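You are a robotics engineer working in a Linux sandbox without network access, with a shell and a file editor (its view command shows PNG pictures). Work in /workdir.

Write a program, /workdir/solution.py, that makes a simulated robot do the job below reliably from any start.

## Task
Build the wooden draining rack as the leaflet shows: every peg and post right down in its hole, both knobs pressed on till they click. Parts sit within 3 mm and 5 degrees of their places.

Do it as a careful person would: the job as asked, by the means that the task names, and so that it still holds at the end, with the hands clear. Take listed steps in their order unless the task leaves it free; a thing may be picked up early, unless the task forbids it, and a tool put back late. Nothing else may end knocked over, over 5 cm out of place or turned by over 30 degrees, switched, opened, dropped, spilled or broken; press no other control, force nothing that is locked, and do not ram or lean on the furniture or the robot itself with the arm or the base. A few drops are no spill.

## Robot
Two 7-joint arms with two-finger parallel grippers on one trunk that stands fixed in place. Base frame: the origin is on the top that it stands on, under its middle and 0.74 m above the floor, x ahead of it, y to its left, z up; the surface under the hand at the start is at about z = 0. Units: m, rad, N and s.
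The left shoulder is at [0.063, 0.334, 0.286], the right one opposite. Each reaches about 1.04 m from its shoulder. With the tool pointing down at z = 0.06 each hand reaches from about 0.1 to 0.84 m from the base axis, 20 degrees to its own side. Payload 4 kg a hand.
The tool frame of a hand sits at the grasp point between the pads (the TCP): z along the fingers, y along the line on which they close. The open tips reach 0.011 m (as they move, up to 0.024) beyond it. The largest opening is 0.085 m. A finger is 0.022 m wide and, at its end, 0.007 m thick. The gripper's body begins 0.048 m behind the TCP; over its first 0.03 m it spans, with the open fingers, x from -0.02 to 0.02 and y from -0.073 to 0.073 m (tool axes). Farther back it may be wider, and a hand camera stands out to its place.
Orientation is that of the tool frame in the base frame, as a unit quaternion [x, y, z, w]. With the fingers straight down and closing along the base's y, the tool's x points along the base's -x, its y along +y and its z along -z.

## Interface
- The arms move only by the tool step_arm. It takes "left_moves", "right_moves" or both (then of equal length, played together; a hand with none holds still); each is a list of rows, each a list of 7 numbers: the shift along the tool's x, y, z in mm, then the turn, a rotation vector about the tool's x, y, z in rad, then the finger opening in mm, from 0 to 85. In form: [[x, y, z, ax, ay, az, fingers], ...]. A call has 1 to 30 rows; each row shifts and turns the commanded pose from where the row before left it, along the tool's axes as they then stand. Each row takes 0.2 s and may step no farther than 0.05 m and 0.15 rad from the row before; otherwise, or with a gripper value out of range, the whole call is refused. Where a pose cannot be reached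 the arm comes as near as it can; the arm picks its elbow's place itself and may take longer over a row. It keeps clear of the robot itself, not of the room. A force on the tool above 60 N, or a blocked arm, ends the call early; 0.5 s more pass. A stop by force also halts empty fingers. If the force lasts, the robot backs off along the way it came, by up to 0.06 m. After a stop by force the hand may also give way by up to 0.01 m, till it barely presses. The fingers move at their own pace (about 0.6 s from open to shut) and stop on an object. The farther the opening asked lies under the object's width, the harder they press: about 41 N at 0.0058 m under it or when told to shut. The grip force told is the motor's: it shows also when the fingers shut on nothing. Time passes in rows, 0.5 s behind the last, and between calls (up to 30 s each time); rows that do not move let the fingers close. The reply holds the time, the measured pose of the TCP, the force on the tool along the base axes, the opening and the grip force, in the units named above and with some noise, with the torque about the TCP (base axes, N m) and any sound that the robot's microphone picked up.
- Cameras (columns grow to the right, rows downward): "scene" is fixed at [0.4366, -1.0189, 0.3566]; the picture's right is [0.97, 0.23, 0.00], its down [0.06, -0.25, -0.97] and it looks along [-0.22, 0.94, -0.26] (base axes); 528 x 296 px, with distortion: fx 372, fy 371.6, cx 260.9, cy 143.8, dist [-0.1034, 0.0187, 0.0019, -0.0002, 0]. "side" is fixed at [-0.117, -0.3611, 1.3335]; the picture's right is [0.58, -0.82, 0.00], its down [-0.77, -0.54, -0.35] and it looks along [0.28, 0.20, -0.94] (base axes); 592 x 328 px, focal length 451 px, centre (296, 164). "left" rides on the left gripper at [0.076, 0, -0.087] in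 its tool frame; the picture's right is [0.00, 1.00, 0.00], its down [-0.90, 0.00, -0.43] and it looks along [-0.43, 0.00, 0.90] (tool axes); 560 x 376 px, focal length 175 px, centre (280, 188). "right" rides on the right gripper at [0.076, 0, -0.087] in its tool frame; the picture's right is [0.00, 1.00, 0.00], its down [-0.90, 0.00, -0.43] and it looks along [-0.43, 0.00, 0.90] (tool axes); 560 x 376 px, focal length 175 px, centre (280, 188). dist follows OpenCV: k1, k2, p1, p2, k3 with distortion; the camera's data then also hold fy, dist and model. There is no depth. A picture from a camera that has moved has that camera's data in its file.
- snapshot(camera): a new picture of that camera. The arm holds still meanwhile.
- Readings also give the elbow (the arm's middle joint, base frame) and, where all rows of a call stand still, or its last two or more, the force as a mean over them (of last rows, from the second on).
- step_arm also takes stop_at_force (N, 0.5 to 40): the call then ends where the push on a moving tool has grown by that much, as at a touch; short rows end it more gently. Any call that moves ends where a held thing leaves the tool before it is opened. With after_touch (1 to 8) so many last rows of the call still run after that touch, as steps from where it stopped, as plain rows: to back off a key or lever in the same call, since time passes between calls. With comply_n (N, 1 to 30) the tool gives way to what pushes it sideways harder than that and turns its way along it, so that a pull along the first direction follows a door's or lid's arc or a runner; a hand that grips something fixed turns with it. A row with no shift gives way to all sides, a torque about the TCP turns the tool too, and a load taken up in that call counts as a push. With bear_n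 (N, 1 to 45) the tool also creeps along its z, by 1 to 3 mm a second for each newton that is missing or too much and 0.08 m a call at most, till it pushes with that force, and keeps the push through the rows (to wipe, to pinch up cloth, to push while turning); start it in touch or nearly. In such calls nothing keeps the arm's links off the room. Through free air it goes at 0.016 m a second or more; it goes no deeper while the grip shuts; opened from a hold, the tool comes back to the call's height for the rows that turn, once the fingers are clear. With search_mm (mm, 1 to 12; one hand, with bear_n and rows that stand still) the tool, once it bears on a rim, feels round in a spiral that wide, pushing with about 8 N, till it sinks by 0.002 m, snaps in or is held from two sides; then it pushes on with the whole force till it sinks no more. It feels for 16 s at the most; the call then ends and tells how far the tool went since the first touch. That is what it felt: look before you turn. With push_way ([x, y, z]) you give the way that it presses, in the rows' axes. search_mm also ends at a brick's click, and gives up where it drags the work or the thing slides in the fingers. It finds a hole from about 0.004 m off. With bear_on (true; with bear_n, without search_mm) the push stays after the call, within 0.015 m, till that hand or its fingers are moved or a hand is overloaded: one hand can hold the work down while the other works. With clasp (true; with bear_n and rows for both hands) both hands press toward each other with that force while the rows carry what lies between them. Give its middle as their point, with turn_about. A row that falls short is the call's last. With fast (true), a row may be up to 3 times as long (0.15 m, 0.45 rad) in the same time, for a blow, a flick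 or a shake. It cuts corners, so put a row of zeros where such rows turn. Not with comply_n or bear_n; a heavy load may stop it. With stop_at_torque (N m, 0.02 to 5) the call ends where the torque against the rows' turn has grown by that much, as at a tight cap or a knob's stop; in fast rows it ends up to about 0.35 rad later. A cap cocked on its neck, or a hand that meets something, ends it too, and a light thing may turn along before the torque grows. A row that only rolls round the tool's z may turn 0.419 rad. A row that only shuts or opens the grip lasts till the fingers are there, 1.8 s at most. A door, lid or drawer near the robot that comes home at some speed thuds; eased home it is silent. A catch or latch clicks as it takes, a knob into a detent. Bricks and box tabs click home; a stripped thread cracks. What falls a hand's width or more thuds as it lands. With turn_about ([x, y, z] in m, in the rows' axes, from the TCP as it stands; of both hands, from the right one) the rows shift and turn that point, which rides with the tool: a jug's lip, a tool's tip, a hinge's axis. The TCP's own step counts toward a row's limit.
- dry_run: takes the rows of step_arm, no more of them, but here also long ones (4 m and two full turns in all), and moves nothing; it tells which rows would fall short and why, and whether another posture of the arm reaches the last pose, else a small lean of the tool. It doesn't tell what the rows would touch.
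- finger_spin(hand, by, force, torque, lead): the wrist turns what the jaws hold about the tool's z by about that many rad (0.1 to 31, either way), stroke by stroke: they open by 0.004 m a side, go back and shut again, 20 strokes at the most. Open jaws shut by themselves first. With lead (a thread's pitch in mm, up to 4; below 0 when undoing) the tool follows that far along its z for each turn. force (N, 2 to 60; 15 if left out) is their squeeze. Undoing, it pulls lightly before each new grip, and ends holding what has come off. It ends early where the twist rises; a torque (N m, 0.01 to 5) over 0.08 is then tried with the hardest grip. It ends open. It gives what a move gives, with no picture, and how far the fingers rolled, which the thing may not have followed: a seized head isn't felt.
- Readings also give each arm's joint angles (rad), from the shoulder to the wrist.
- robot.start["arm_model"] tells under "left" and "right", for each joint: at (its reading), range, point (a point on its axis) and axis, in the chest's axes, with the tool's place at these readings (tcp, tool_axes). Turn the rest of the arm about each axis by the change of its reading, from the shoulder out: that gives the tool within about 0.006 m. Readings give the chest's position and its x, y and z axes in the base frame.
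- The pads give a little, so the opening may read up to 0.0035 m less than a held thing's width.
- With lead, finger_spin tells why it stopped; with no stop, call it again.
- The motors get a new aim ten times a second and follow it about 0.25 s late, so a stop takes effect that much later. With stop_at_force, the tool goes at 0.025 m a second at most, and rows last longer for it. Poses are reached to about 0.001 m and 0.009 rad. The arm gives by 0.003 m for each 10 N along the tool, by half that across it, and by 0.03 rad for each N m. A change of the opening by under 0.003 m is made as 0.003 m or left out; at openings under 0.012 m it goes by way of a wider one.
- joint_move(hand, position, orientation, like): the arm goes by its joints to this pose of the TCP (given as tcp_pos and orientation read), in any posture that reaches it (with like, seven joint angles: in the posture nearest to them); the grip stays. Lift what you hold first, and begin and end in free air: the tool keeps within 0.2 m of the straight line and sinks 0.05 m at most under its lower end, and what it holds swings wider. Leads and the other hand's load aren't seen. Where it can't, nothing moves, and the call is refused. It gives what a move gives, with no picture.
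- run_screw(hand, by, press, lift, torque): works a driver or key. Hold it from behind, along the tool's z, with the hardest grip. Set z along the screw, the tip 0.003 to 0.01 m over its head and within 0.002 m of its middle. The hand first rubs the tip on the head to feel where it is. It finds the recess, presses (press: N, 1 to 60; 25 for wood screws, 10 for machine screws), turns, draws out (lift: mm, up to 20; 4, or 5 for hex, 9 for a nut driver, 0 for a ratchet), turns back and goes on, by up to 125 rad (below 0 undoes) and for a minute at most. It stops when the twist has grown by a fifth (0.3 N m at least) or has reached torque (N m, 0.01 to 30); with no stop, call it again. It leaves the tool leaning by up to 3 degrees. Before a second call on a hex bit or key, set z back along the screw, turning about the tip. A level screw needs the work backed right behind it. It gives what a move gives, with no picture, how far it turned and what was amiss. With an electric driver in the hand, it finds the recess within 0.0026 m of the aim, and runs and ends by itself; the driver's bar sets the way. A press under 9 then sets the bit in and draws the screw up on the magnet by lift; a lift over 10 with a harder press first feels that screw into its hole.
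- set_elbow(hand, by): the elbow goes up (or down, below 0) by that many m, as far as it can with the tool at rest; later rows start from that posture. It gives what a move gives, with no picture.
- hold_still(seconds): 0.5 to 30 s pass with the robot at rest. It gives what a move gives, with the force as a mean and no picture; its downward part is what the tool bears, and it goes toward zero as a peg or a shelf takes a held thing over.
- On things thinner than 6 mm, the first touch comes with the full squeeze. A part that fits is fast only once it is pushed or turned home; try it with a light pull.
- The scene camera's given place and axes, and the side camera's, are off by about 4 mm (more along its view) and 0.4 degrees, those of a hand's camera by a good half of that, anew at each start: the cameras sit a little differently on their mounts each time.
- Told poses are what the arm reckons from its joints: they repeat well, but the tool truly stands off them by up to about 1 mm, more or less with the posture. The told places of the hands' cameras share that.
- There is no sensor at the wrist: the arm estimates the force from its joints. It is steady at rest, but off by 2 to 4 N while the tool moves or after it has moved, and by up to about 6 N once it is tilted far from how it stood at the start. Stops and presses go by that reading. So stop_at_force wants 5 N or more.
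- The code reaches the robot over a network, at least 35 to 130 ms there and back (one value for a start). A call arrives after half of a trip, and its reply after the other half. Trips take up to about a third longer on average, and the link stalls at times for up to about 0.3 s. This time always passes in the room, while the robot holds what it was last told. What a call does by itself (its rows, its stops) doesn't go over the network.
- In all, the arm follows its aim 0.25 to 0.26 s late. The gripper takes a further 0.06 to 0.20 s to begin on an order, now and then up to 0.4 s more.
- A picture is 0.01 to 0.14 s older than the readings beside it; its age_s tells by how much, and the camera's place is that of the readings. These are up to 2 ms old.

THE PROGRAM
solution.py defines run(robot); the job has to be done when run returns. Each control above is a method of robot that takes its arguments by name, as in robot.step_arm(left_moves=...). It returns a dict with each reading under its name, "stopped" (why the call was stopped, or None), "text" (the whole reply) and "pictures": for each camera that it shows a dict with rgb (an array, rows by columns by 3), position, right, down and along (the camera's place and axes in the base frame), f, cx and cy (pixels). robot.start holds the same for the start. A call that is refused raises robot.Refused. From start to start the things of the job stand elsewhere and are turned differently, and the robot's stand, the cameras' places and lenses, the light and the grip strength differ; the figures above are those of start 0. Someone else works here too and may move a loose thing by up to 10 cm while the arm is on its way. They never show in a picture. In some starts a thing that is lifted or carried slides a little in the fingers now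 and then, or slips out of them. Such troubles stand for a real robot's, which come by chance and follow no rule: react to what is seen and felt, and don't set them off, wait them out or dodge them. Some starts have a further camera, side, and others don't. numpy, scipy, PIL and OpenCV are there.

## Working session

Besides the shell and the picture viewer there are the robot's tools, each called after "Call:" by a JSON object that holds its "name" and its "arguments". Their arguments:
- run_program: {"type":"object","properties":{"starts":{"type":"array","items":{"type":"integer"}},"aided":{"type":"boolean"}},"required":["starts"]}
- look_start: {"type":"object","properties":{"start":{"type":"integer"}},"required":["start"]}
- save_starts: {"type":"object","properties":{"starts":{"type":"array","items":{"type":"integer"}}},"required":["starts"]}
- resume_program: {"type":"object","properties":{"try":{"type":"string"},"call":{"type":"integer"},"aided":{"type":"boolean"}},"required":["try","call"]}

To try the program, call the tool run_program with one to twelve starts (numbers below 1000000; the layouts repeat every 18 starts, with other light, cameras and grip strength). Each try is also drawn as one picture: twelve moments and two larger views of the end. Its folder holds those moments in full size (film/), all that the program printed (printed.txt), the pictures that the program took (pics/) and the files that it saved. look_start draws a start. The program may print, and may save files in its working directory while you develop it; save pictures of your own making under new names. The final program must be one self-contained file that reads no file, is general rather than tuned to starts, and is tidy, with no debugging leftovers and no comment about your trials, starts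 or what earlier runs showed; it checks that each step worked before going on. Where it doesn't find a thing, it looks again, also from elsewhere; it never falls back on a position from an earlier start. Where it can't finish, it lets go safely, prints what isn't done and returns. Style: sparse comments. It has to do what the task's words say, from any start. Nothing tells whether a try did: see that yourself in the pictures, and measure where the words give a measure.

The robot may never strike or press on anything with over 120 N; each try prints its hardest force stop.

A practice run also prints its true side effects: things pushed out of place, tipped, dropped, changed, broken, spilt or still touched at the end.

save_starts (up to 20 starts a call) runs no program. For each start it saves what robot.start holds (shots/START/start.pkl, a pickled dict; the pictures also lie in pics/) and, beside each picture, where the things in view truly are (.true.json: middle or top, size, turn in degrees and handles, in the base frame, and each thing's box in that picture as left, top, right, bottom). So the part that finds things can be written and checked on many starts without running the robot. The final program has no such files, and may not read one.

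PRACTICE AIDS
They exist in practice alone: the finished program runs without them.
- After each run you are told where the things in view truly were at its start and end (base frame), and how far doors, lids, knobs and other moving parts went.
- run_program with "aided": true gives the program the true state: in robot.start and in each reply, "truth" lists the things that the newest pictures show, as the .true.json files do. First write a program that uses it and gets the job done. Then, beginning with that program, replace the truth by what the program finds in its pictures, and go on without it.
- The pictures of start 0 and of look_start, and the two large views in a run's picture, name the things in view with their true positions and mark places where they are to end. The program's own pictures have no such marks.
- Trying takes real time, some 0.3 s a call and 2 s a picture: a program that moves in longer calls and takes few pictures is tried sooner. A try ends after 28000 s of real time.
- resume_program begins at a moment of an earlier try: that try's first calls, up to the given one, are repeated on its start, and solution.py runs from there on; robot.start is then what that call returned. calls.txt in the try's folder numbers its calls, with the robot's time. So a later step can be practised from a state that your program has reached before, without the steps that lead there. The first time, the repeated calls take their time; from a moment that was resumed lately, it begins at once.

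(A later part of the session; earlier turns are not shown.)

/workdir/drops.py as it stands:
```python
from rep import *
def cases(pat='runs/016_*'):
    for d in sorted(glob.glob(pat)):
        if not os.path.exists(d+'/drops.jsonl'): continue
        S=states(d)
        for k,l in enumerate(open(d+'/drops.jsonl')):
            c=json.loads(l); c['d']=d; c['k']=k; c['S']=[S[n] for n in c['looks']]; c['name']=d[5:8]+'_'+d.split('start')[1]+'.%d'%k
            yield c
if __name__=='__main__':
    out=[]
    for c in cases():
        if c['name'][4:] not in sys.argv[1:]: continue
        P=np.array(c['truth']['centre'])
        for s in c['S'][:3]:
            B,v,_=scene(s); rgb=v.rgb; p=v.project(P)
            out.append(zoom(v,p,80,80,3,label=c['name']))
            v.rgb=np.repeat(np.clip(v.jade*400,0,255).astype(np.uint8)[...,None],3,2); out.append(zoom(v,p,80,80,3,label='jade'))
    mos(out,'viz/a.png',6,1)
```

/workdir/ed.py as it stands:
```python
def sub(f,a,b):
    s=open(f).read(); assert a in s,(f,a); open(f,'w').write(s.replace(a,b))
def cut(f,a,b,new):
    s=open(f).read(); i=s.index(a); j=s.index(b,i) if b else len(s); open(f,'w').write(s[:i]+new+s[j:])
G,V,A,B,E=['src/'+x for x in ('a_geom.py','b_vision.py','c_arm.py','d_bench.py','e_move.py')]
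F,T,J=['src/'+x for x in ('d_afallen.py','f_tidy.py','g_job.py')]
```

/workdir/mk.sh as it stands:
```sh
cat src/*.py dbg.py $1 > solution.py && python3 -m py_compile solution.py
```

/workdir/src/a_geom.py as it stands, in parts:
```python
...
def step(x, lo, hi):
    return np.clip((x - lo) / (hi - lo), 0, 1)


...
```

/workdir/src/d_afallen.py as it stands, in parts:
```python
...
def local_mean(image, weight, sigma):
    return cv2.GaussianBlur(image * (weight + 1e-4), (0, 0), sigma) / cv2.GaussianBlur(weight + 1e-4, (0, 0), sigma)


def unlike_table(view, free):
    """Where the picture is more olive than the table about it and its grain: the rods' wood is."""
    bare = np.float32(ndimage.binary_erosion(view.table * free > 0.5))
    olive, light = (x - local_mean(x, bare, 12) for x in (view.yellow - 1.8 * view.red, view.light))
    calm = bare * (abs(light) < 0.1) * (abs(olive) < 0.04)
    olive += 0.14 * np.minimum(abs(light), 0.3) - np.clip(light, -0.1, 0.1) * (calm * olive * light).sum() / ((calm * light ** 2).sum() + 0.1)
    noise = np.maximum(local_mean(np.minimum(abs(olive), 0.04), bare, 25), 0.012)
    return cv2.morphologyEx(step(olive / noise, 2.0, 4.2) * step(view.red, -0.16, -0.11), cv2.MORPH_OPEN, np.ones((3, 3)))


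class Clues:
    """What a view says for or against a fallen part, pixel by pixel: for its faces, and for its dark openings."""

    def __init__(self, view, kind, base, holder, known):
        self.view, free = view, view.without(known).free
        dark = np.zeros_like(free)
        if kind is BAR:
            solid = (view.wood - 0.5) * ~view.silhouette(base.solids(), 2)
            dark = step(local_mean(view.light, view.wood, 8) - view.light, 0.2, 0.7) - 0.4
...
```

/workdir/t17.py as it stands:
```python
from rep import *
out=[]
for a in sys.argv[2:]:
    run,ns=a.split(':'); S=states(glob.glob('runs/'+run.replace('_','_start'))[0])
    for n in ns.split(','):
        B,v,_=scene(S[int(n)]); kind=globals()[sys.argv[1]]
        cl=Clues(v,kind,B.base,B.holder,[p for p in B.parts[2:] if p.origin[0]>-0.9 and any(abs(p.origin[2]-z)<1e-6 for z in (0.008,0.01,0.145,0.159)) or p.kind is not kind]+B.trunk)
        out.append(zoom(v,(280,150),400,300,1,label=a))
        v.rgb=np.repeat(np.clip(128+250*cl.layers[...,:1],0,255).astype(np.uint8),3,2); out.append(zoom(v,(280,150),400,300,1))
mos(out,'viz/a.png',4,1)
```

```bash
cd /workdir && cat > /tmp/e.py <<'EOF'
from ed import *
cut(F,'def unlike_table','class Clues','''def unlike_table(view, free):
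    """Where the picture is more olive than the table about it, whose grain and shadows are not: the rods' wood is."""
    bare = ndimage.binary_erosion(view.table * free > 0.5)
    olive = np.zeros_like(free)
    for _ in range(2):
        yellow, red = (x - local_mean(x, np.float32(bare & (olive < 0.03)), 12) for x in (view.yellow, view.red))
        olive = yellow + 0.54 * abs(yellow) - 1.76 * red
    noise = max(np.percentile(abs(olive[bare]), 60), 0.012) if bare.any() else 1.0
    return cv2.morphologyEx(step(olive / noise, 2.1, 4.5) * step(view.red, -0.16, -0.11), cv2.MORPH_OPEN, np.ones((3, 3)))


''')
EOF
PYTHONPATH=. python3 /tmp/e.py && python3 t17.py POST 021_25:17,18 021_19:43,82 021_29:24,27 021_21:32,36 && (python3 t16.py '0[12][81]' 2>&1 | tail -40)
```

```text
018_19.0 post rank [0] 0.21 far 0.03 close 0.28 [-2.  0.  2.] lean 0/0 z 0.105 2s 
018_19.1 peg rank [0] 0.59 far 0.05 close 0.57 [-0.  3.  0.] lean 90/90 z 0.006 1s 
018_19.2 peg rank [0] 0.25 far 0.00 close 0.26 [ 1.  2. -1.] lean 0/0 z 0.048 1s 
018_19.3 peg rank [0] 0.42 far 0.04 close 0.42 [ 1.  2. -1.] lean 69/112 z 0.023 1s 
018_19.4 peg rank [0] 0.17 far 0.07 close 0.19 [-0.  1. -1.] lean 0/180 z 0.048 1s 
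018_19.5 peg rank [0] 0.04 far 0.03 close 0.03 [ -0.  -2. -16.] lean 0/0 z 0.078 1s BAD
018_19.6 peg rank [0] 0.04 far 0.02 close 0.12 [ 0.  2. -1.] lean 0/0 z 0.078 1s 
018_19.7 pot rank [0] 0.57 far 0.11 close 0.58 [-1.  1. -1.] lean 0/0 z 0.048 1s 
018_19.8 pot rank [0] 0.30 far -0.21 close 0.48 [ 0.  1. -1.] lean 0/0 z 0.048 1s 
018_19.9 pot rank [0] 0.27 far 0.00 close 0.49 [ 1.  0. -1.] lean 0/0 z 0.048 1s 
018_19.10 pot rank [0] 0.25 far 0.00 close 0.33 [ 1.  1. -1.] lean 0/0 z 0.048 1s 
018_19.11 pot rank [0] 0.48 far 0.00 close 0.46 [-1.  1. -1.] lean 0/0 z 0.048 1s 
018_19.12 pot rank [0] 0.33 far 0.00 close 0.39 [-2.  1. -1.] lean 0/0 z 0.048 1s 
018_19.13 peg rank [0] 0.11 far 0.03 close 0.10 [-3.  0.  4.] lean 90/111 z 0.032 1s BAD
018_20.0 rail rank [0] 0.43 far 0.27 close 0.43 [0. 0. 0.] lean 0/0 z 0.007 3s 
018_20.1 knob rank [0] 0.37 far 0.00 close 0.38 [-3.  0. -1.] lean 89/0 z 0.023 1s BAD
021_19.0 post rank [0] 0.56 far 0.01 close 0.58 [-2.  1.  0.] lean 90/90 z 0.008 2s 
021_19.1 post rank [0] 0.59 far -0.01 close 0.53 [1. 4. 0.] lean 90/90 z 0.008 2s 
021_19.2 post rank [0] 0.57 far -0.02 close 0.53 [1. 2. 0.] lean 90/90 z 0.008 2s 
021_19.3 post rank [0] 0.29 far 0.00 close 0.31 [ 1.  3. -1.] lean 0/0 z 0.081 2s 
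021_19.4 rail rank [0] 0.48 far 0.35 close 0.45 [3. 3. 0.] lean 0/0 z 0.007 3s 
021_19.5 rail rank [0] 0.51 far 0.32 close 0.46 [2. 2. 0.] lean 0/0 z 0.007 2s 
021_19.6 rail rank [] 0.00 far 0.06 close 0.01 [ 3.  2. -5.] lean 0/90 z 0.042 3s BAD
021_21.0 post rank [] 0.00 far 0.54 close 0.04 [-3.  9. -0.] lean 0/9 z 0.089 2s BAD
021_21.1 post rank [1] 0.06 far 0.59 close 0.05 [-0.  0. -2.] lean 10/9 z 0.089 2s 
021_21.2 post rank [1] 0.04 far 0.16 close 0.05 [-1.  0. -2.] lean 9/9 z 0.089 2s 
021_21.3 post rank [1] 0.04 far 0.09 close 0.05 [-1. -0. -2.] lean 10/9 z 0.089 1s 
021_25.0 post rank [0] 0.51 far 0.09 close 0.55 [ 0. -0.  4.] lean 70/73 z 0.031 2s BAD
021_29.0 post rank [0] 0.21 far 0.02 close 0.22 [-1. -1. -1.] lean 0/0 z 0.081 1s 
021_29.1 peg rank [0] 0.15 far -0.09 close 0.22 [ 1. -0. -1.] lean 0/0 z 0.048 1s 
```

View /workdir/viz/a.png

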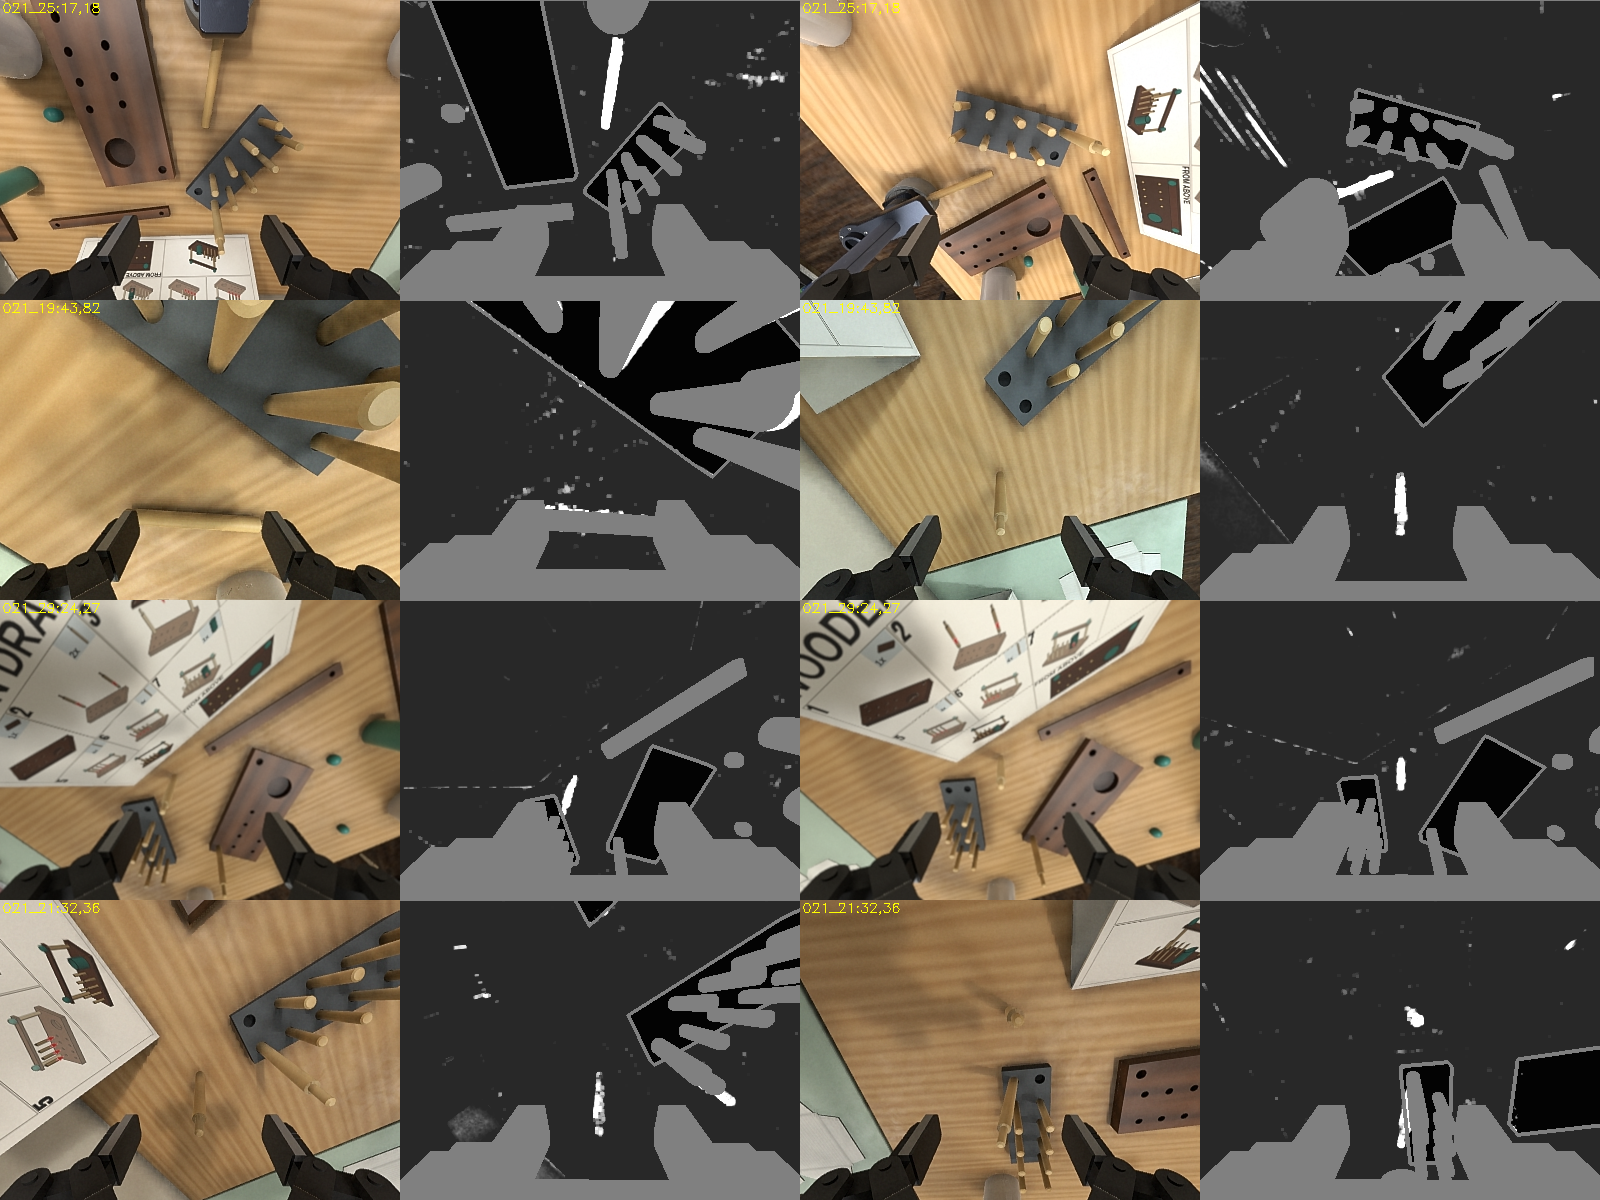

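```bash
cd /workdir && sh mk.sh
```

```text
(no output)
```

Call:
{"name": "run_program", "arguments": {"starts": [396,397,401,403,407,408]}}

```text
start 396: the program ran to its end; ended at 881 s after 564 calls; force stops 0; side effects: none; picture: runs/022_start396/film.png
truly, at the start (base frame, m): rack base middle [0.276, -0.2, 0.015], turned -68.0 degrees; plate peg middle [0.143, 0.075, 0.056], turned -106.0 degrees; plate peg middle [0.155, 0.118, 0.056], turned -106.0 degrees; plate peg middle [0.186, 0.062, 0.056], turned -106.0 degrees; plate peg middle [0.198, 0.106, 0.056], turned -106.0 degrees; plate peg middle [0.23, 0.05, 0.056], turned -106.0 degrees; plate peg middle [0.242, 0.094, 0.056], turned -106.0 degrees; plate peg middle [0.273, 0.038, 0.056], turned -106.0 degrees; plate peg middle [0.285, 0.082, 0.056], turned -106.0 degrees; rail post middle [0.316, 0.026, 0.089], turned -106.0 degrees; rail post middle [0.328, 0.07, 0.089], turned -106.0 degrees; cloth rail middle [0.446, -0.182, 0.007], turned 85.0 degrees; cutlery pot middle [0.342, -0.429, 0.048], turned -92.0 degrees; rail knob middle [0.132, -0.431, 0.013], turned -11.0 degrees; rail knob middle [0.13, -0.506, 0.013], turned -84.0 degrees; swivel spout middle [0.362, -0.59, 0.057], turned -180.0 degrees
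truly, at the end (base frame, m): rack base middle [0.276, -0.2, 0.015], turned -68.0 degrees; plate peg middle [0.221, -0.185, 0.058], turned -46.0 degrees; plate peg middle [0.235, -0.222, 0.058], turned -78.0 degrees; plate peg middle [0.19, -0.111, 0.058], turned 159.0 degrees; plate peg middle [0.205, -0.148, 0.058], turned -137.0 degrees; plate peg middle [0.274, -0.163, 0.058], turned 149.0 degrees; plate peg middle [0.289, -0.201, 0.058], turned 128.0 degrees; plate peg middle [0.244, -0.09, 0.058], turned 111.0 degrees; plate peg middle [0.259, -0.126, 0.058], turned 122.0 degrees; rail post middle [0.276, -0.062, 0.091], turned -107.0 degrees; rail post middle [0.373, -0.299, 0.091], turned -106.0 degrees; cloth rail middle [0.325, -0.181, 0.152], turned 112.0 degrees; cutlery pot middle [0.29, -0.286, 0.058], turned 164.0 degrees; rail knob middle [0.373, -0.299, 0.172], turned 133.0 degrees; rail knob middle [0.276, -0.062, 0.172], turned 36.0 degrees; swivel spout middle [0.362, -0.59, 0.057], turned -180.0 degrees
truly, parts that move: white pizza box lid flap turns from 90 (shut) to 0 (open) degrees: 0 at the start, 0 to 0 on the way, 0 at the end
Looking again: the knob is not where it was

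start 397: the program ran to its end; ended at 730 s after 489 calls; force stops 0; side effects: none; picture: runs/022_start397/film.png
truly, at the start (base frame, m): rack base middle [0.323, -0.09, 0.015], turned -90.0 degrees; plate peg middle [0.233, 0.148, 0.056], turned -69.0 degrees; plate peg middle [0.217, 0.19, 0.056], turned -69.0 degrees; plate peg middle [0.275, 0.164, 0.056], turned -69.0 degrees; plate peg middle [0.259, 0.206, 0.056], turned -69.0 degrees; plate peg middle [0.317, 0.18, 0.056], turned -69.0 degrees; plate peg middle [0.301, 0.222, 0.056], turned -69.0 degrees; plate peg middle [0.359, 0.196, 0.056], turned -69.0 degrees; plate peg middle [0.343, 0.238, 0.056], turned -69.0 degrees; rail post middle [0.402, 0.212, 0.089], turned -69.0 degrees; rail post middle [0.385, 0.254, 0.089], turned -69.0 degrees; cloth rail middle [0.127, -0.064, 0.007], turned -99.0 degrees; cutlery pot middle [0.407, -0.29, 0.048], turned -175.0 degrees; rail knob middle [0.215, -0.272, 0.013], turned 31.0 degrees; rail knob middle [0.207, -0.394, 0.013], turned 158.0 degrees; rack leaflet middle [0.599, -0.065, 0.133], turned -89.0 degrees
truly, at the end (base frame, m): rack base middle [0.323, -0.09, 0.015], turned -90.0 degrees; plate peg middle [0.277, -0.055, 0.058], turned -129.0 degrees; plate peg middle [0.277, -0.095, 0.058], turned -142.0 degrees; plate peg middle [0.277, 0.025, 0.058], turned 172.0 degrees; plate peg middle [0.277, -0.015, 0.058], turned 168.0 degrees; plate peg middle [0.335, -0.055, 0.058], turned 140.0 degrees; plate peg middle [0.335, -0.095, 0.058], turned 92.0 degrees; plate peg middle [0.335, 0.025, 0.058], turned 134.0 degrees; plate peg middle [0.335, -0.015, 0.058], turned 91.0 degrees; rail post middle [0.375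, 0.038, 0.091], turned 62.0 degrees; rail post middle [0.375, -0.218, 0.091], turned 107.0 degrees; cloth rail middle [0.375, -0.091, 0.152], turned -90.0 degrees; cutlery pot middle [0.304, -0.174, 0.058], turned 11.0 degrees; rail knob middle [0.375, -0.218, 0.172], turned 109.0 degrees; rail knob middle [0.375, 0.038, 0.172], turned -60.0 degrees; base seal middle [0.288, -0.58, 0.023], turned -90.0 degrees
truly, parts that move: white pizza box right lid wing turns from 90 (shut) to 0 (open) degrees: 0 at the start, 0 to 0 on the way, 0 at the end

start 401: the program ran to its end; ended at 723 s after 465 calls; force stops 0; side effects: none; picture: runs/022_start401/film.png
truly, at the start (base frame, m): rack base middle [0.203, -0.006, 0.015], turned -90.0 degrees; plate peg middle [0.129, 0.218, 0.056], turned -96.0 degrees; plate peg middle [0.134, 0.263, 0.056], turned -96.0 degrees; plate peg middle [0.174, 0.213, 0.056], turned -96.0 degrees; plate peg middle [0.179, 0.258, 0.056], turned -96.0 degrees; plate peg middle [0.219, 0.209, 0.056], turned -96.0 degrees; plate peg middle [0.223, 0.253, 0.056], turned -96.0 degrees; plate peg middle [0.264, 0.204, 0.056], turned -96.0 degrees; plate peg middle [0.268, 0.249, 0.056], turned -96.0 degrees; rail post middle [0.308, 0.199, 0.089], turned -96.0 degrees; rail post middle [0.313, 0.244, 0.089], turned -96.0 degrees; cloth rail middle [0.368, -0.065, 0.007], turned 84.0 degrees; cutlery pot middle [0.019, -0.094, 0.048], turned 105.0 degrees; rail knob middle [0.237, -0.241, 0.013], turned 124.0 degrees; rail knob middle [0.018, -0.241, 0.013], turned -47.0 degrees; rack leaflet middle [0.537, 0.01, 0.133], turned -90.0 degrees
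truly, at the end (base frame, m): rack base middle [0.203, -0.006, 0.015], turned -90.0 degrees; plate peg middle [0.157, 0.029, 0.058], turned -150.0 degrees; plate peg middle [0.157, -0.011, 0.058], turned -139.0 degrees; plate peg middle [0.157, 0.109, 0.058], turned 93.0 degrees; plate peg middle [0.157, 0.069, 0.058], turned 149.0 degrees; plate peg middle [0.215, 0.03, 0.058], turned 117.0 degrees; plate peg middle [0.215, -0.01, 0.058], turned 89.0 degrees; plate peg middle [0.215, 0.11, 0.058], turned 89.0 degrees; plate peg middle [0.215, 0.07, 0.058], turned 94.0 degrees; rail post middle [0.255, 0.123, 0.091], turned -91.0 degrees; rail post middle [0.255, -0.133, 0.091], turned 123.0 degrees; cloth rail middle [0.256, -0.006, 0.152], turned 90.0 degrees; cutlery pot middle [0.183, -0.09, 0.058], turned -62.0 degrees; rail knob middle [0.255, 0.122, 0.172], turned 100.0 degrees; rail knob middle [0.255, -0.133, 0.172], turned -128.0 degrees; tap cartridge middle [0.258, -0.765, 0.034], turned -90.0 degrees
truly, parts that move: white pizza box lid flap turns from 90 (shut) to 0 (open) degrees: 0 at the start, 0 to 0 on the way, 0 at the end

start 403: the program ran to its end; ended at 812 s after 528 calls; force stops 0; side effects: none; picture: runs/022_start403/film.png
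truly, at the start (base frame, m): rack base middle [0.142, -0.168, 0.015], turned 8.0 degrees; plate peg middle [0.173, 0.084, 0.056], turned -129.0 degrees; plate peg middle [0.202, 0.119, 0.056], turned -129.0 degrees; plate peg middle [0.208, 0.056, 0.056], turned -129.0 degrees; plate peg middle [0.237, 0.091, 0.056], turned -129.0 degrees; plate peg middle [0.243, 0.028, 0.056], turned -129.0 degrees; plate peg middle [0.271, 0.063, 0.056], turned -129.0 degrees; plate peg middle [0.278, -0.001, 0.056], turned -129.0 degrees; plate peg middle [0.306, 0.034, 0.056], turned -129.0 degrees; rail post middle [0.313, -0.029, 0.089], turned -129.0 degrees; rail post middle [0.341, 0.006, 0.089], turned -129.0 degrees; cloth rail middle [0.392, -0.242, 0.007], turned -83.0 degrees; cutlery pot middle [0.291, -0.407, 0.048], turned 179.0 degrees; rail knob middle [0.163, -0.293, 0.013], turned -88.0 degrees; slip ring middle [0.418, -0.63, 0.023], turned -90.0 degrees; swivel spout middle [0.311, -0.54, 0.057], turned 180.0 degrees
truly, at the end (base frame, m): rack base middle [0.142, -0.168, 0.015], turned 8.0 degrees; plate peg middle [0.113, -0.219, 0.058], turned -16.0 degrees; plate peg middle [0.153, -0.213, 0.058], turned -73.0 degrees; plate peg middle [0.034, -0.229, 0.058], turned 17.0 degrees; plate peg middle [0.074, -0.224, 0.058], turned -79.0 degrees; plate peg middle [0.105, -0.161, 0.058], turned -155.0 degrees; plate peg middle [0.145, -0.156, 0.058], turned -157.0 degrees; plate peg middle [0.026, -0.172, 0.058], turned 45.0 degrees; plate peg middle [0.066, -0.166, 0.058], turned -168.0 degrees; rail post middle [0.008, -0.134, 0.091], turned -169.0 degrees; rail post middle [0.262, -0.1, 0.091], turned 165.0 degrees; cloth rail middle [0.135, -0.118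, 0.152], turned -172.0 degrees; cutlery pot middle [0.228, -0.177, 0.058], turned 75.0 degrees; rail knob middle [0.008, -0.134, 0.172], turned -73.0 degrees; rail knob middle [0.262, -0.1, 0.172], turned 45.0 degrees; swivel spout middle [0.311, -0.54, 0.057], turned 180.0 degrees
truly, parts that move: white pizza box right lid wing turns from 90 (shut) to 0 (open) degrees: 0 at the start, 0 to 0 on the way, 0 at the end

start 407: the program ran to its end; ended at 660 s after 452 calls; force stops 0; side effects: none; picture: runs/022_start407/film.png
truly, at the start (base frame, m): rack base middle [0.274, 0.01, 0.015], turned -53.0 degrees; plate peg middle [0.274, 0.295, 0.056], turned -113.0 degrees; plate peg middle [0.292, 0.336, 0.056], turned -113.0 degrees; plate peg middle [0.316, 0.277, 0.056], turned -113.0 degrees; plate peg middle [0.333, 0.319, 0.056], turned -113.0 degrees; plate peg middle [0.357, 0.26, 0.056], turned -113.0 degrees; plate peg middle [0.375, 0.301, 0.056], turned -113.0 degrees; plate peg middle [0.399, 0.242, 0.056], turned -113.0 degrees; plate peg middle [0.416, 0.284, 0.056], turned -113.0 degrees; rail post middle [0.44, 0.225, 0.089], turned -113.0 degrees; rail post middle [0.458, 0.267, 0.089], turned -113.0 degrees; cloth rail middle [0.467, -0.122, 0.007], turned -92.0 degrees; cutlery pot middle [0.298, -0.301, 0.048], turned -13.0 degrees; rail knob middle [0.292, -0.204, 0.013], turned -59.0 degrees; rail knob middle [0.08, -0.166, 0.013], turned 91.0 degrees; peg holder middle [0.366, 0.281, 0.012], turned -113.0 degrees
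truly, at the end (base frame, m): rack base middle [0.274, 0.009, 0.015], turned -53.0 degrees; plate peg middle [0.216, 0.01, 0.058], turned -91.0 degrees; plate peg middle [0.24, -0.022, 0.058], turned 177.0 degrees; plate peg middle [0.168, 0.073, 0.058], turned -157.0 degrees; plate peg middle [0.192, 0.041, 0.058], turned 172.0 degrees; plate peg middle [0.263, 0.045, 0.058], turned 154.0 degrees; plate peg middle [0.287, 0.013, 0.058], turned 115.0 degrees; plate peg middle [0.214, 0.108, 0.058], turned 178.0 degrees; plate peg middle [0.238, 0.077, 0.058], turned 117.0 degrees; rail post middle [0.238, 0.143, 0.091], turned -43.0 degrees; rail post middle [0.393, -0.061, 0.091], turned -154.0 degrees; cloth rail middle [0.316, 0.04, 0.152], turned -53.0 degrees; cutlery pot middle [0.309, -0.071, 0.058], turned 170.0 degrees; rail knob middle [0.238, 0.143, 0.172], turned 135.0 degrees; rail knob middle [0.393, -0.061, 0.172], turned -14.0 degrees; plinth ring middle [0.273, -0.765, 0.007], turned -90.0 degrees

start 408: the program ran to its end; ended at 742 s after 488 calls; force stops 0; side effects: none; picture: runs/022_start408/film.png
truly, at the start (base frame, m): rack base middle [0.246, 0.111, 0.015], turned 87.0 degrees; plate peg middle [0.179, 0.361, 0.056], turned -95.0 degrees; plate peg middle [0.183, 0.406, 0.056], turned -95.0 degrees; plate peg middle [0.224, 0.357, 0.056], turned -95.0 degrees; plate peg middle [0.228, 0.402, 0.056], turned -95.0 degrees; plate peg middle [0.269, 0.354, 0.056], turned -95.0 degrees; plate peg middle [0.273, 0.398, 0.056], turned -95.0 degrees; plate peg middle [0.314, 0.35, 0.056], turned -95.0 degrees; plate peg middle [0.318, 0.395, 0.056], turned -95.0 degrees; rail post middle [0.359, 0.346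, 0.089], turned -95.0 degrees; rail post middle [0.363, 0.391, 0.089], turned -95.0 degrees; cloth rail middle [0.388, 0.155, 0.007], turned -91.0 degrees; cutlery pot middle [0.113, -0.102, 0.048], turned 137.0 degrees; rail knob middle [0.36, -0.135, 0.013], turned 40.0 degrees; rail knob middle [0.268, -0.204, 0.013], turned -104.0 degrees; rack leaflet middle [0.591, 0.18, 0.133], turned -91.0 degrees
truly, at the end (base frame, m): rack base middle [0.246, 0.111, 0.015], turned 87.0 degrees; plate peg middle [0.291, 0.074, 0.058], turned -54.0 degrees; plate peg middle [0.292, 0.114, 0.058], turned -66.0 degrees; plate peg middle [0.287, -0.006, 0.058], turned -125.0 degrees; plate peg middle [0.289, 0.034, 0.058], turned -44.0 degrees; plate peg middle [0.233, 0.076, 0.058], turned -48.0 degrees; plate peg middle [0.235, 0.117, 0.058], turned -106.0 degrees; plate peg middle [0.229, -0.003, 0.058], turned -76.0 degrees; plate peg middle [0.231, 0.036, 0.058], turned -105.0 degrees; rail post middle [0.188, -0.015, 0.091], turned -53.0 degrees; rail post middle [0.2, 0.241, 0.091], turned 93.0 degrees; cloth rail middle [0.194, 0.114, 0.152], turned -92.0 degrees; cutlery pot middle [0.27, 0.195, 0.058], turned 141.0 degrees; rail knob middle [0.2, 0.241, 0.172], turned -25.0 degrees; rail knob middle [0.188, -0.015, 0.172], turned -72.0 degrees; plinth ring middle [0.273, -0.665, 0.007], turned -90.0 degrees
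Looking again: the knob is not where it was
```

```bash
cd /workdir && ls runs/022_start396 && cat runs/022_start396/printed.txt && du -sh runs && df -h . | tail -1 && grep -c . runs/022_start403/log.txt && grep -n "RESULT\|lowered" runs/022_start403/log.txt | cut -c1-120
```

```text
calls.txt
film
film.png
log.txt
pics
printed.txt
solution.py
state.pkl
Looking again: the knob is not where it was
1.8G	runs
/dev/vda        252G  3.3G   78G   4% /
744
122:   lowered (0 0) [0.562 0.556 -0.497]
124:RESULT post [0.303 0.743 -0.585]
158:   lowered (0 0) [-0.3 -0.4 19.5]
169:   lowered (0 0) [-0.2 0.4 19.5]
181:   lowered [0.001 0.002] [0.8 1.3 19.5]
196:   lowered [-0.002 -0.000] [-0.472 -0.503 -0.092]
198:RESULT post [-0.295 -0.081 -0.297]
238:   lowered 0 [-0.761 -0.500 -0.009]
240:RESULT rail [0.245 -1.472 -0.010]
269:   lowered 0 [0.147 -0.090 1.266]
271:RESULT knob [1.379 -2.599 -3.295]
313:   lowered 0 [0.1 0.3 11.3]
316:RESULT knob [3.672 2.717 -3.413]
356:   lowered (0 0) [0.6 -0.4 19.5]
372:   lowered (0 0) [0.748 -0.382 0.900]
374:RESULT peg [0.982 -1.930 0.599]
407:   lowered (0 0) [0.239 -0.883 -0.094]
409:RESULT peg [0.139 -1.483 -0.194]
447:   lowered (0 0) [-0.035 0.433 -0.090]
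449:RESULT peg [0.065 -0.567 -0.590]
482:   lowered (0 0) [-0.068 -0.557 -0.200]
484:RESULT peg [-0.020 -1.025 -0.298]
520:   lowered (0 0) [0.4 -0.7 19.5]
535:   lowered (0 0) [0.1 -0.1 19.5]
551:   lowered [0.001 0.002] [0.969 -0.202 1.100]
553:RESULT peg [0.965 -0.664 0.904]
588:   lowered (0 0) [0.535 -0.298 -0.009]
590:RESULT peg [0.631 -0.426 -0.008]
623:   lowered (0 0) [0.369 0.170 0.409]
625:RESULT peg [0.229 -0.527 0.017]
656:   lowered (0 0) [0.1 0.4 19.5]
668:   lowered (0 0) [0.165 0.516 0.892]
670:RESULT peg [0.565 -0.184 0.792]
710:   lowered (0 0) [-0.539 0.118 -0.096]
712:RESULT pot [-0.620 0.156 -0.195]
```

```bash
cd /workdir && grep -nE "DROP|SOUGHT|TROUBLE|^take|^set|^shove|^END|leant" runs/021_start19/log.txt | cut -c1-200 | head -70; cat t18.py
```

```text
1:PLANNED DROPS (1 2 6 7 9 10 13)
153:DROP post 5 13 [0.445 0.105 0.069]
154:TROUBLE the post was dropped on purpose
178:SOUGHT post looks 23-28 uv [-0.158 0.141] z 0.008 lean 90 (true 90 err (-2.000 0.000 0.000))
179:take post 10.183 right 0.034 [0.439 0.134 0.025 1.919 0.000] [0.439 0.134 0.049 1.919 0.000]
187:TROUBLE there is no place to set the post down
238:set post 49.369 [0.246 0.359 0.025 0.854 0.004]
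363:SOUGHT post looks 40-61 uv [-0.398 -0.125] z 0.008 lean 90 (true 90 err (-1.000 4.000 0.000))
364:take post 9.053 right 0.034 [0.212 0.325 0.026 0.842 -0.750] [0.212 0.325 0.050 0.842 -0.750]
372:take post 9.221 right 0.034 [0.214 0.326 0.027 3.984 0.600] [0.214 0.326 0.051 3.984 0.600]
377:take post 10.618 left 0.034 [0.249 0.366 0.027 0.842 0.450] [0.249 0.366 0.051 0.842 0.450]
385:TROUBLE there is no place to set the post down
436:set post 12.560 [0.501 0.374 0.027 1.426 0.451]
470:SOUGHT post looks 73-78 uv [-0.386 0.161] z 0.008 lean 90 (true 90 err (0.000 2.000 0.000))
471:take post 1.630 left 0.034 [0.493 0.320 0.027 -1.721 0.600] [0.493 0.320 0.051 -1.721 0.600]
480:set post -3.492 [0.458 0.329 0.057 1.445 -0.969]
567:SOUGHT post looks 79-98 uv [-0.439 0.132] z 0.081 lean 0 (true 0 err (0.000 2.000 -1.000))
610:TROUBLE the rail is not where it was
635:SOUGHT rail looks 105-110 uv [-0.103 -0.240] z 0.007 lean 0 (true 0 err (3.000 3.000 0.000))
636:take rail 0.915 left 0.042 [0.072 -0.103 0.026 -1.691 0.000] [0.072 -0.103 0.051 -1.691 0.000]
646:set rail -5.323 [0.154 -0.089 0.027 -1.349 -0.001]
678:SOUGHT rail looks 111-116 uv [-0.113 -0.197] z 0.007 lean 0 (true 0 err (2.000 2.000 0.000))
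701:DROP rail 12 14 [0.378 -0.088 0.193]
702:TROUBLE the rail was dropped on purpose
777:SOUGHT rail looks 130-135 uv [0.377 0.055] z 0.007 lean 0 (true 90 err (32.000 -421.000 -35.000))
781:END (rail knob knob peg peg peg peg peg peg peg peg pot)
from rep import *
out=[]
for run,n in (('021_19',29),('021_21',23),('021_25',18),('021_29',24)):
    J,S=job_at(run,n); B=J.bench; p=B.rods[1] if run in('021_19','021_29') else B.rods[0]
    im=topmap(B,p)
    for r,xy in B.free_spots(p): cv2.circle(im,mp(xy),int(r/0.002),(0,150,0),1)
    out.append(im)
mos(out,'viz/a.png',2,1)
```

```bash
cd /workdir && sed -n '600,640p' runs/021_start19/log.txt | cut -c1-190; sed -n '480,567p' runs/021_start19/log.txt | grep -v "^      \|dry" | cut -c1-220; python3 t18.py
```

```text
   sight base [-0.038 -0.023 0.527] 0.961
plan rail 4.650 left 0.042 [0.126 -0.068 0.029 -1.733 -0.300] [0.378 -0.094 0.174 -1.577 -0.300]
   dry left 9 every row is in reach
   dry left 17 every row is in reach
      l t943 17 [127.5 -66.3 225.0] -1.738 -0.295 F2,-0,-1 e695/7 g42.4    
    look#103 l
   sight rail [1.7 -0.9 -5.0] 0.910
      l t950 5 [126.4 -67.7 61.0] -1.741 -0.294 F2,1,1 e645/6 g42.4  {'stop_a': 12}  
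    look#104 l
   sight rail [0.000 0.000 0.000] 0.000
TROUBLE the rail is not where it was
   dry left 8 every row is in reach
      l t952 10 [122.2 -51.4 269.9] -2.213 -0.210 F-1,-0,-0 e690/12 g85.3    
      l t955 10 [220.8 -47.4 270.1] -3.396 -0.001 F-0,-2,-0 e640/50 g85.3    
    look#105 l
   dry left 5 every row is in reach
      l t959 17 [219.5 -121.4 269.9] -1.391 0.001 F2,0,1 e654/13 g85.3    
    look#106 l
   dry left 3 every row is in reach
      l t963 17 [221.2 -27.8 270.3] 0.599 0.004 F2,-2,-1 e694/1 g85.3    
    look#107 l
   hunt rail 3 ((0.482 [0.086 0.016 0.007] [4.6 0.0]) (0.352 [-0.033 -0.193 0.056] [4.6 0.3]) (-0.285 [0.396 -0.082 0.152] [-1.634 0.000]))
   dry left 4 every row is in reach
      l t970 6 [120.5 35.9 269.8] 0.512 -0.006 F0,0,1 e706/0 g85.3    
      l t978 6 [119.6 35.9 64.5] 0.511 -0.002 F-1,-1,1 e663/2 g85.3  {'stop_a': 12}  
    look#108 l
   dry left 7 every row is in reach
      l t982 14 [118.2 24.1 480.0] 0.136 0.002 F1,1,0 e706/1 g85.3    
      l t985 13 [99.9 -24.2 490.9] -1.485 -0.001 F-0,-0,-1 e701/1 g85.3    
    look#109 l
   dry left 7 every row is in reach
      l t989 17 [100.0 30.2 480.4] -3.483 0.002 F0,-2,-0 e707/-1 g85.3    
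      l t994 3 [100.0 29.7 386.3] -3.487 0.002 F-1,0,0 e706/0 g85.3  {'stop_a': 12}  
    look#110 l
   hunt rail 6 ((0.446 [0.087 0.017 0.007] [1.450 0.000]) (-0.058 [0.449 -0.077 0.152] [-1.716 0.000]))
SOUGHT rail looks 105-110 uv [-0.103 -0.240] z 0.007 lean 0 (true 0 err (3.000 3.000 0.000))
take rail 0.915 left 0.042 [0.072 -0.103 0.026 -1.691 0.000] [0.072 -0.103 0.051 -1.691 0.000]
   dry left 10 left hand would fall short: row 6 (row 6: the arm would meet the other arm; short by 0.008 m and 0.262 rad; another posture of the arm reaches the last pose)
   dry left 11 every row is in reach
      l t1001 12 [93.4 -89.1 439.4] -2.590 0.000 F1,2,0 e687/5 g42.4    
      l t1004 11 [72.6 -103.0 386.0] -1.691 0.001 F1,-1,-0 e686/3 g42.4    
set post -3.492 [0.458 0.329 0.057 1.445 -0.969]
    look#79 l
    look#80 l
    look#81 l
   hunt post 3 ((0.064 [0.460 0.350 0.081] [0.000 0.000]) (0.001 [0.397 -0.273 0.090] [-0.000 0.000]) (0.001 [0.046 0.345 0.088] [1.530 3.136]))
    look#82 l
    look#83 l
    look#84 l
   hunt post 6 ((0.062 [0.460 0.349 0.081] [0.000 0.000]) (0.001 [0.397 -0.271 0.090] [-0.000 0.000]) (-0.011 [0.505 0.343 0.081] [0.000 0.000]))
    look#85 l
    look#86 l
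    look#87 l
    look#88 l
    look#89 r
    look#90 r
    look#91 r
    look#92 r
   hunt post 14 ((0.062 [0.460 0.350 0.081] [0.000 0.000]) (0.016 [-0.035 0.436 0.008] [-1.694 1.571]) (0.003 [0.008 0.290 0.046] [-0.899 1.062]))
    look#93 r
    look#94 r
    look#95 r
    look#96 l
    look#97 l
    look#98 l
   hunt post 20 ((0.062 [0.460 0.349 0.081] [0.000 0.000]) (0.013 [-0.035 0.441 0.008] [-1.596 1.571]) (-0.017 [0.405 -0.272 0.090] [-0.000 0.000]))
SOUGHT post looks 79-98 uv [-0.439 0.132] z 0.081 lean 0 (true 0 err (0.000 2.000 -1.000))
```

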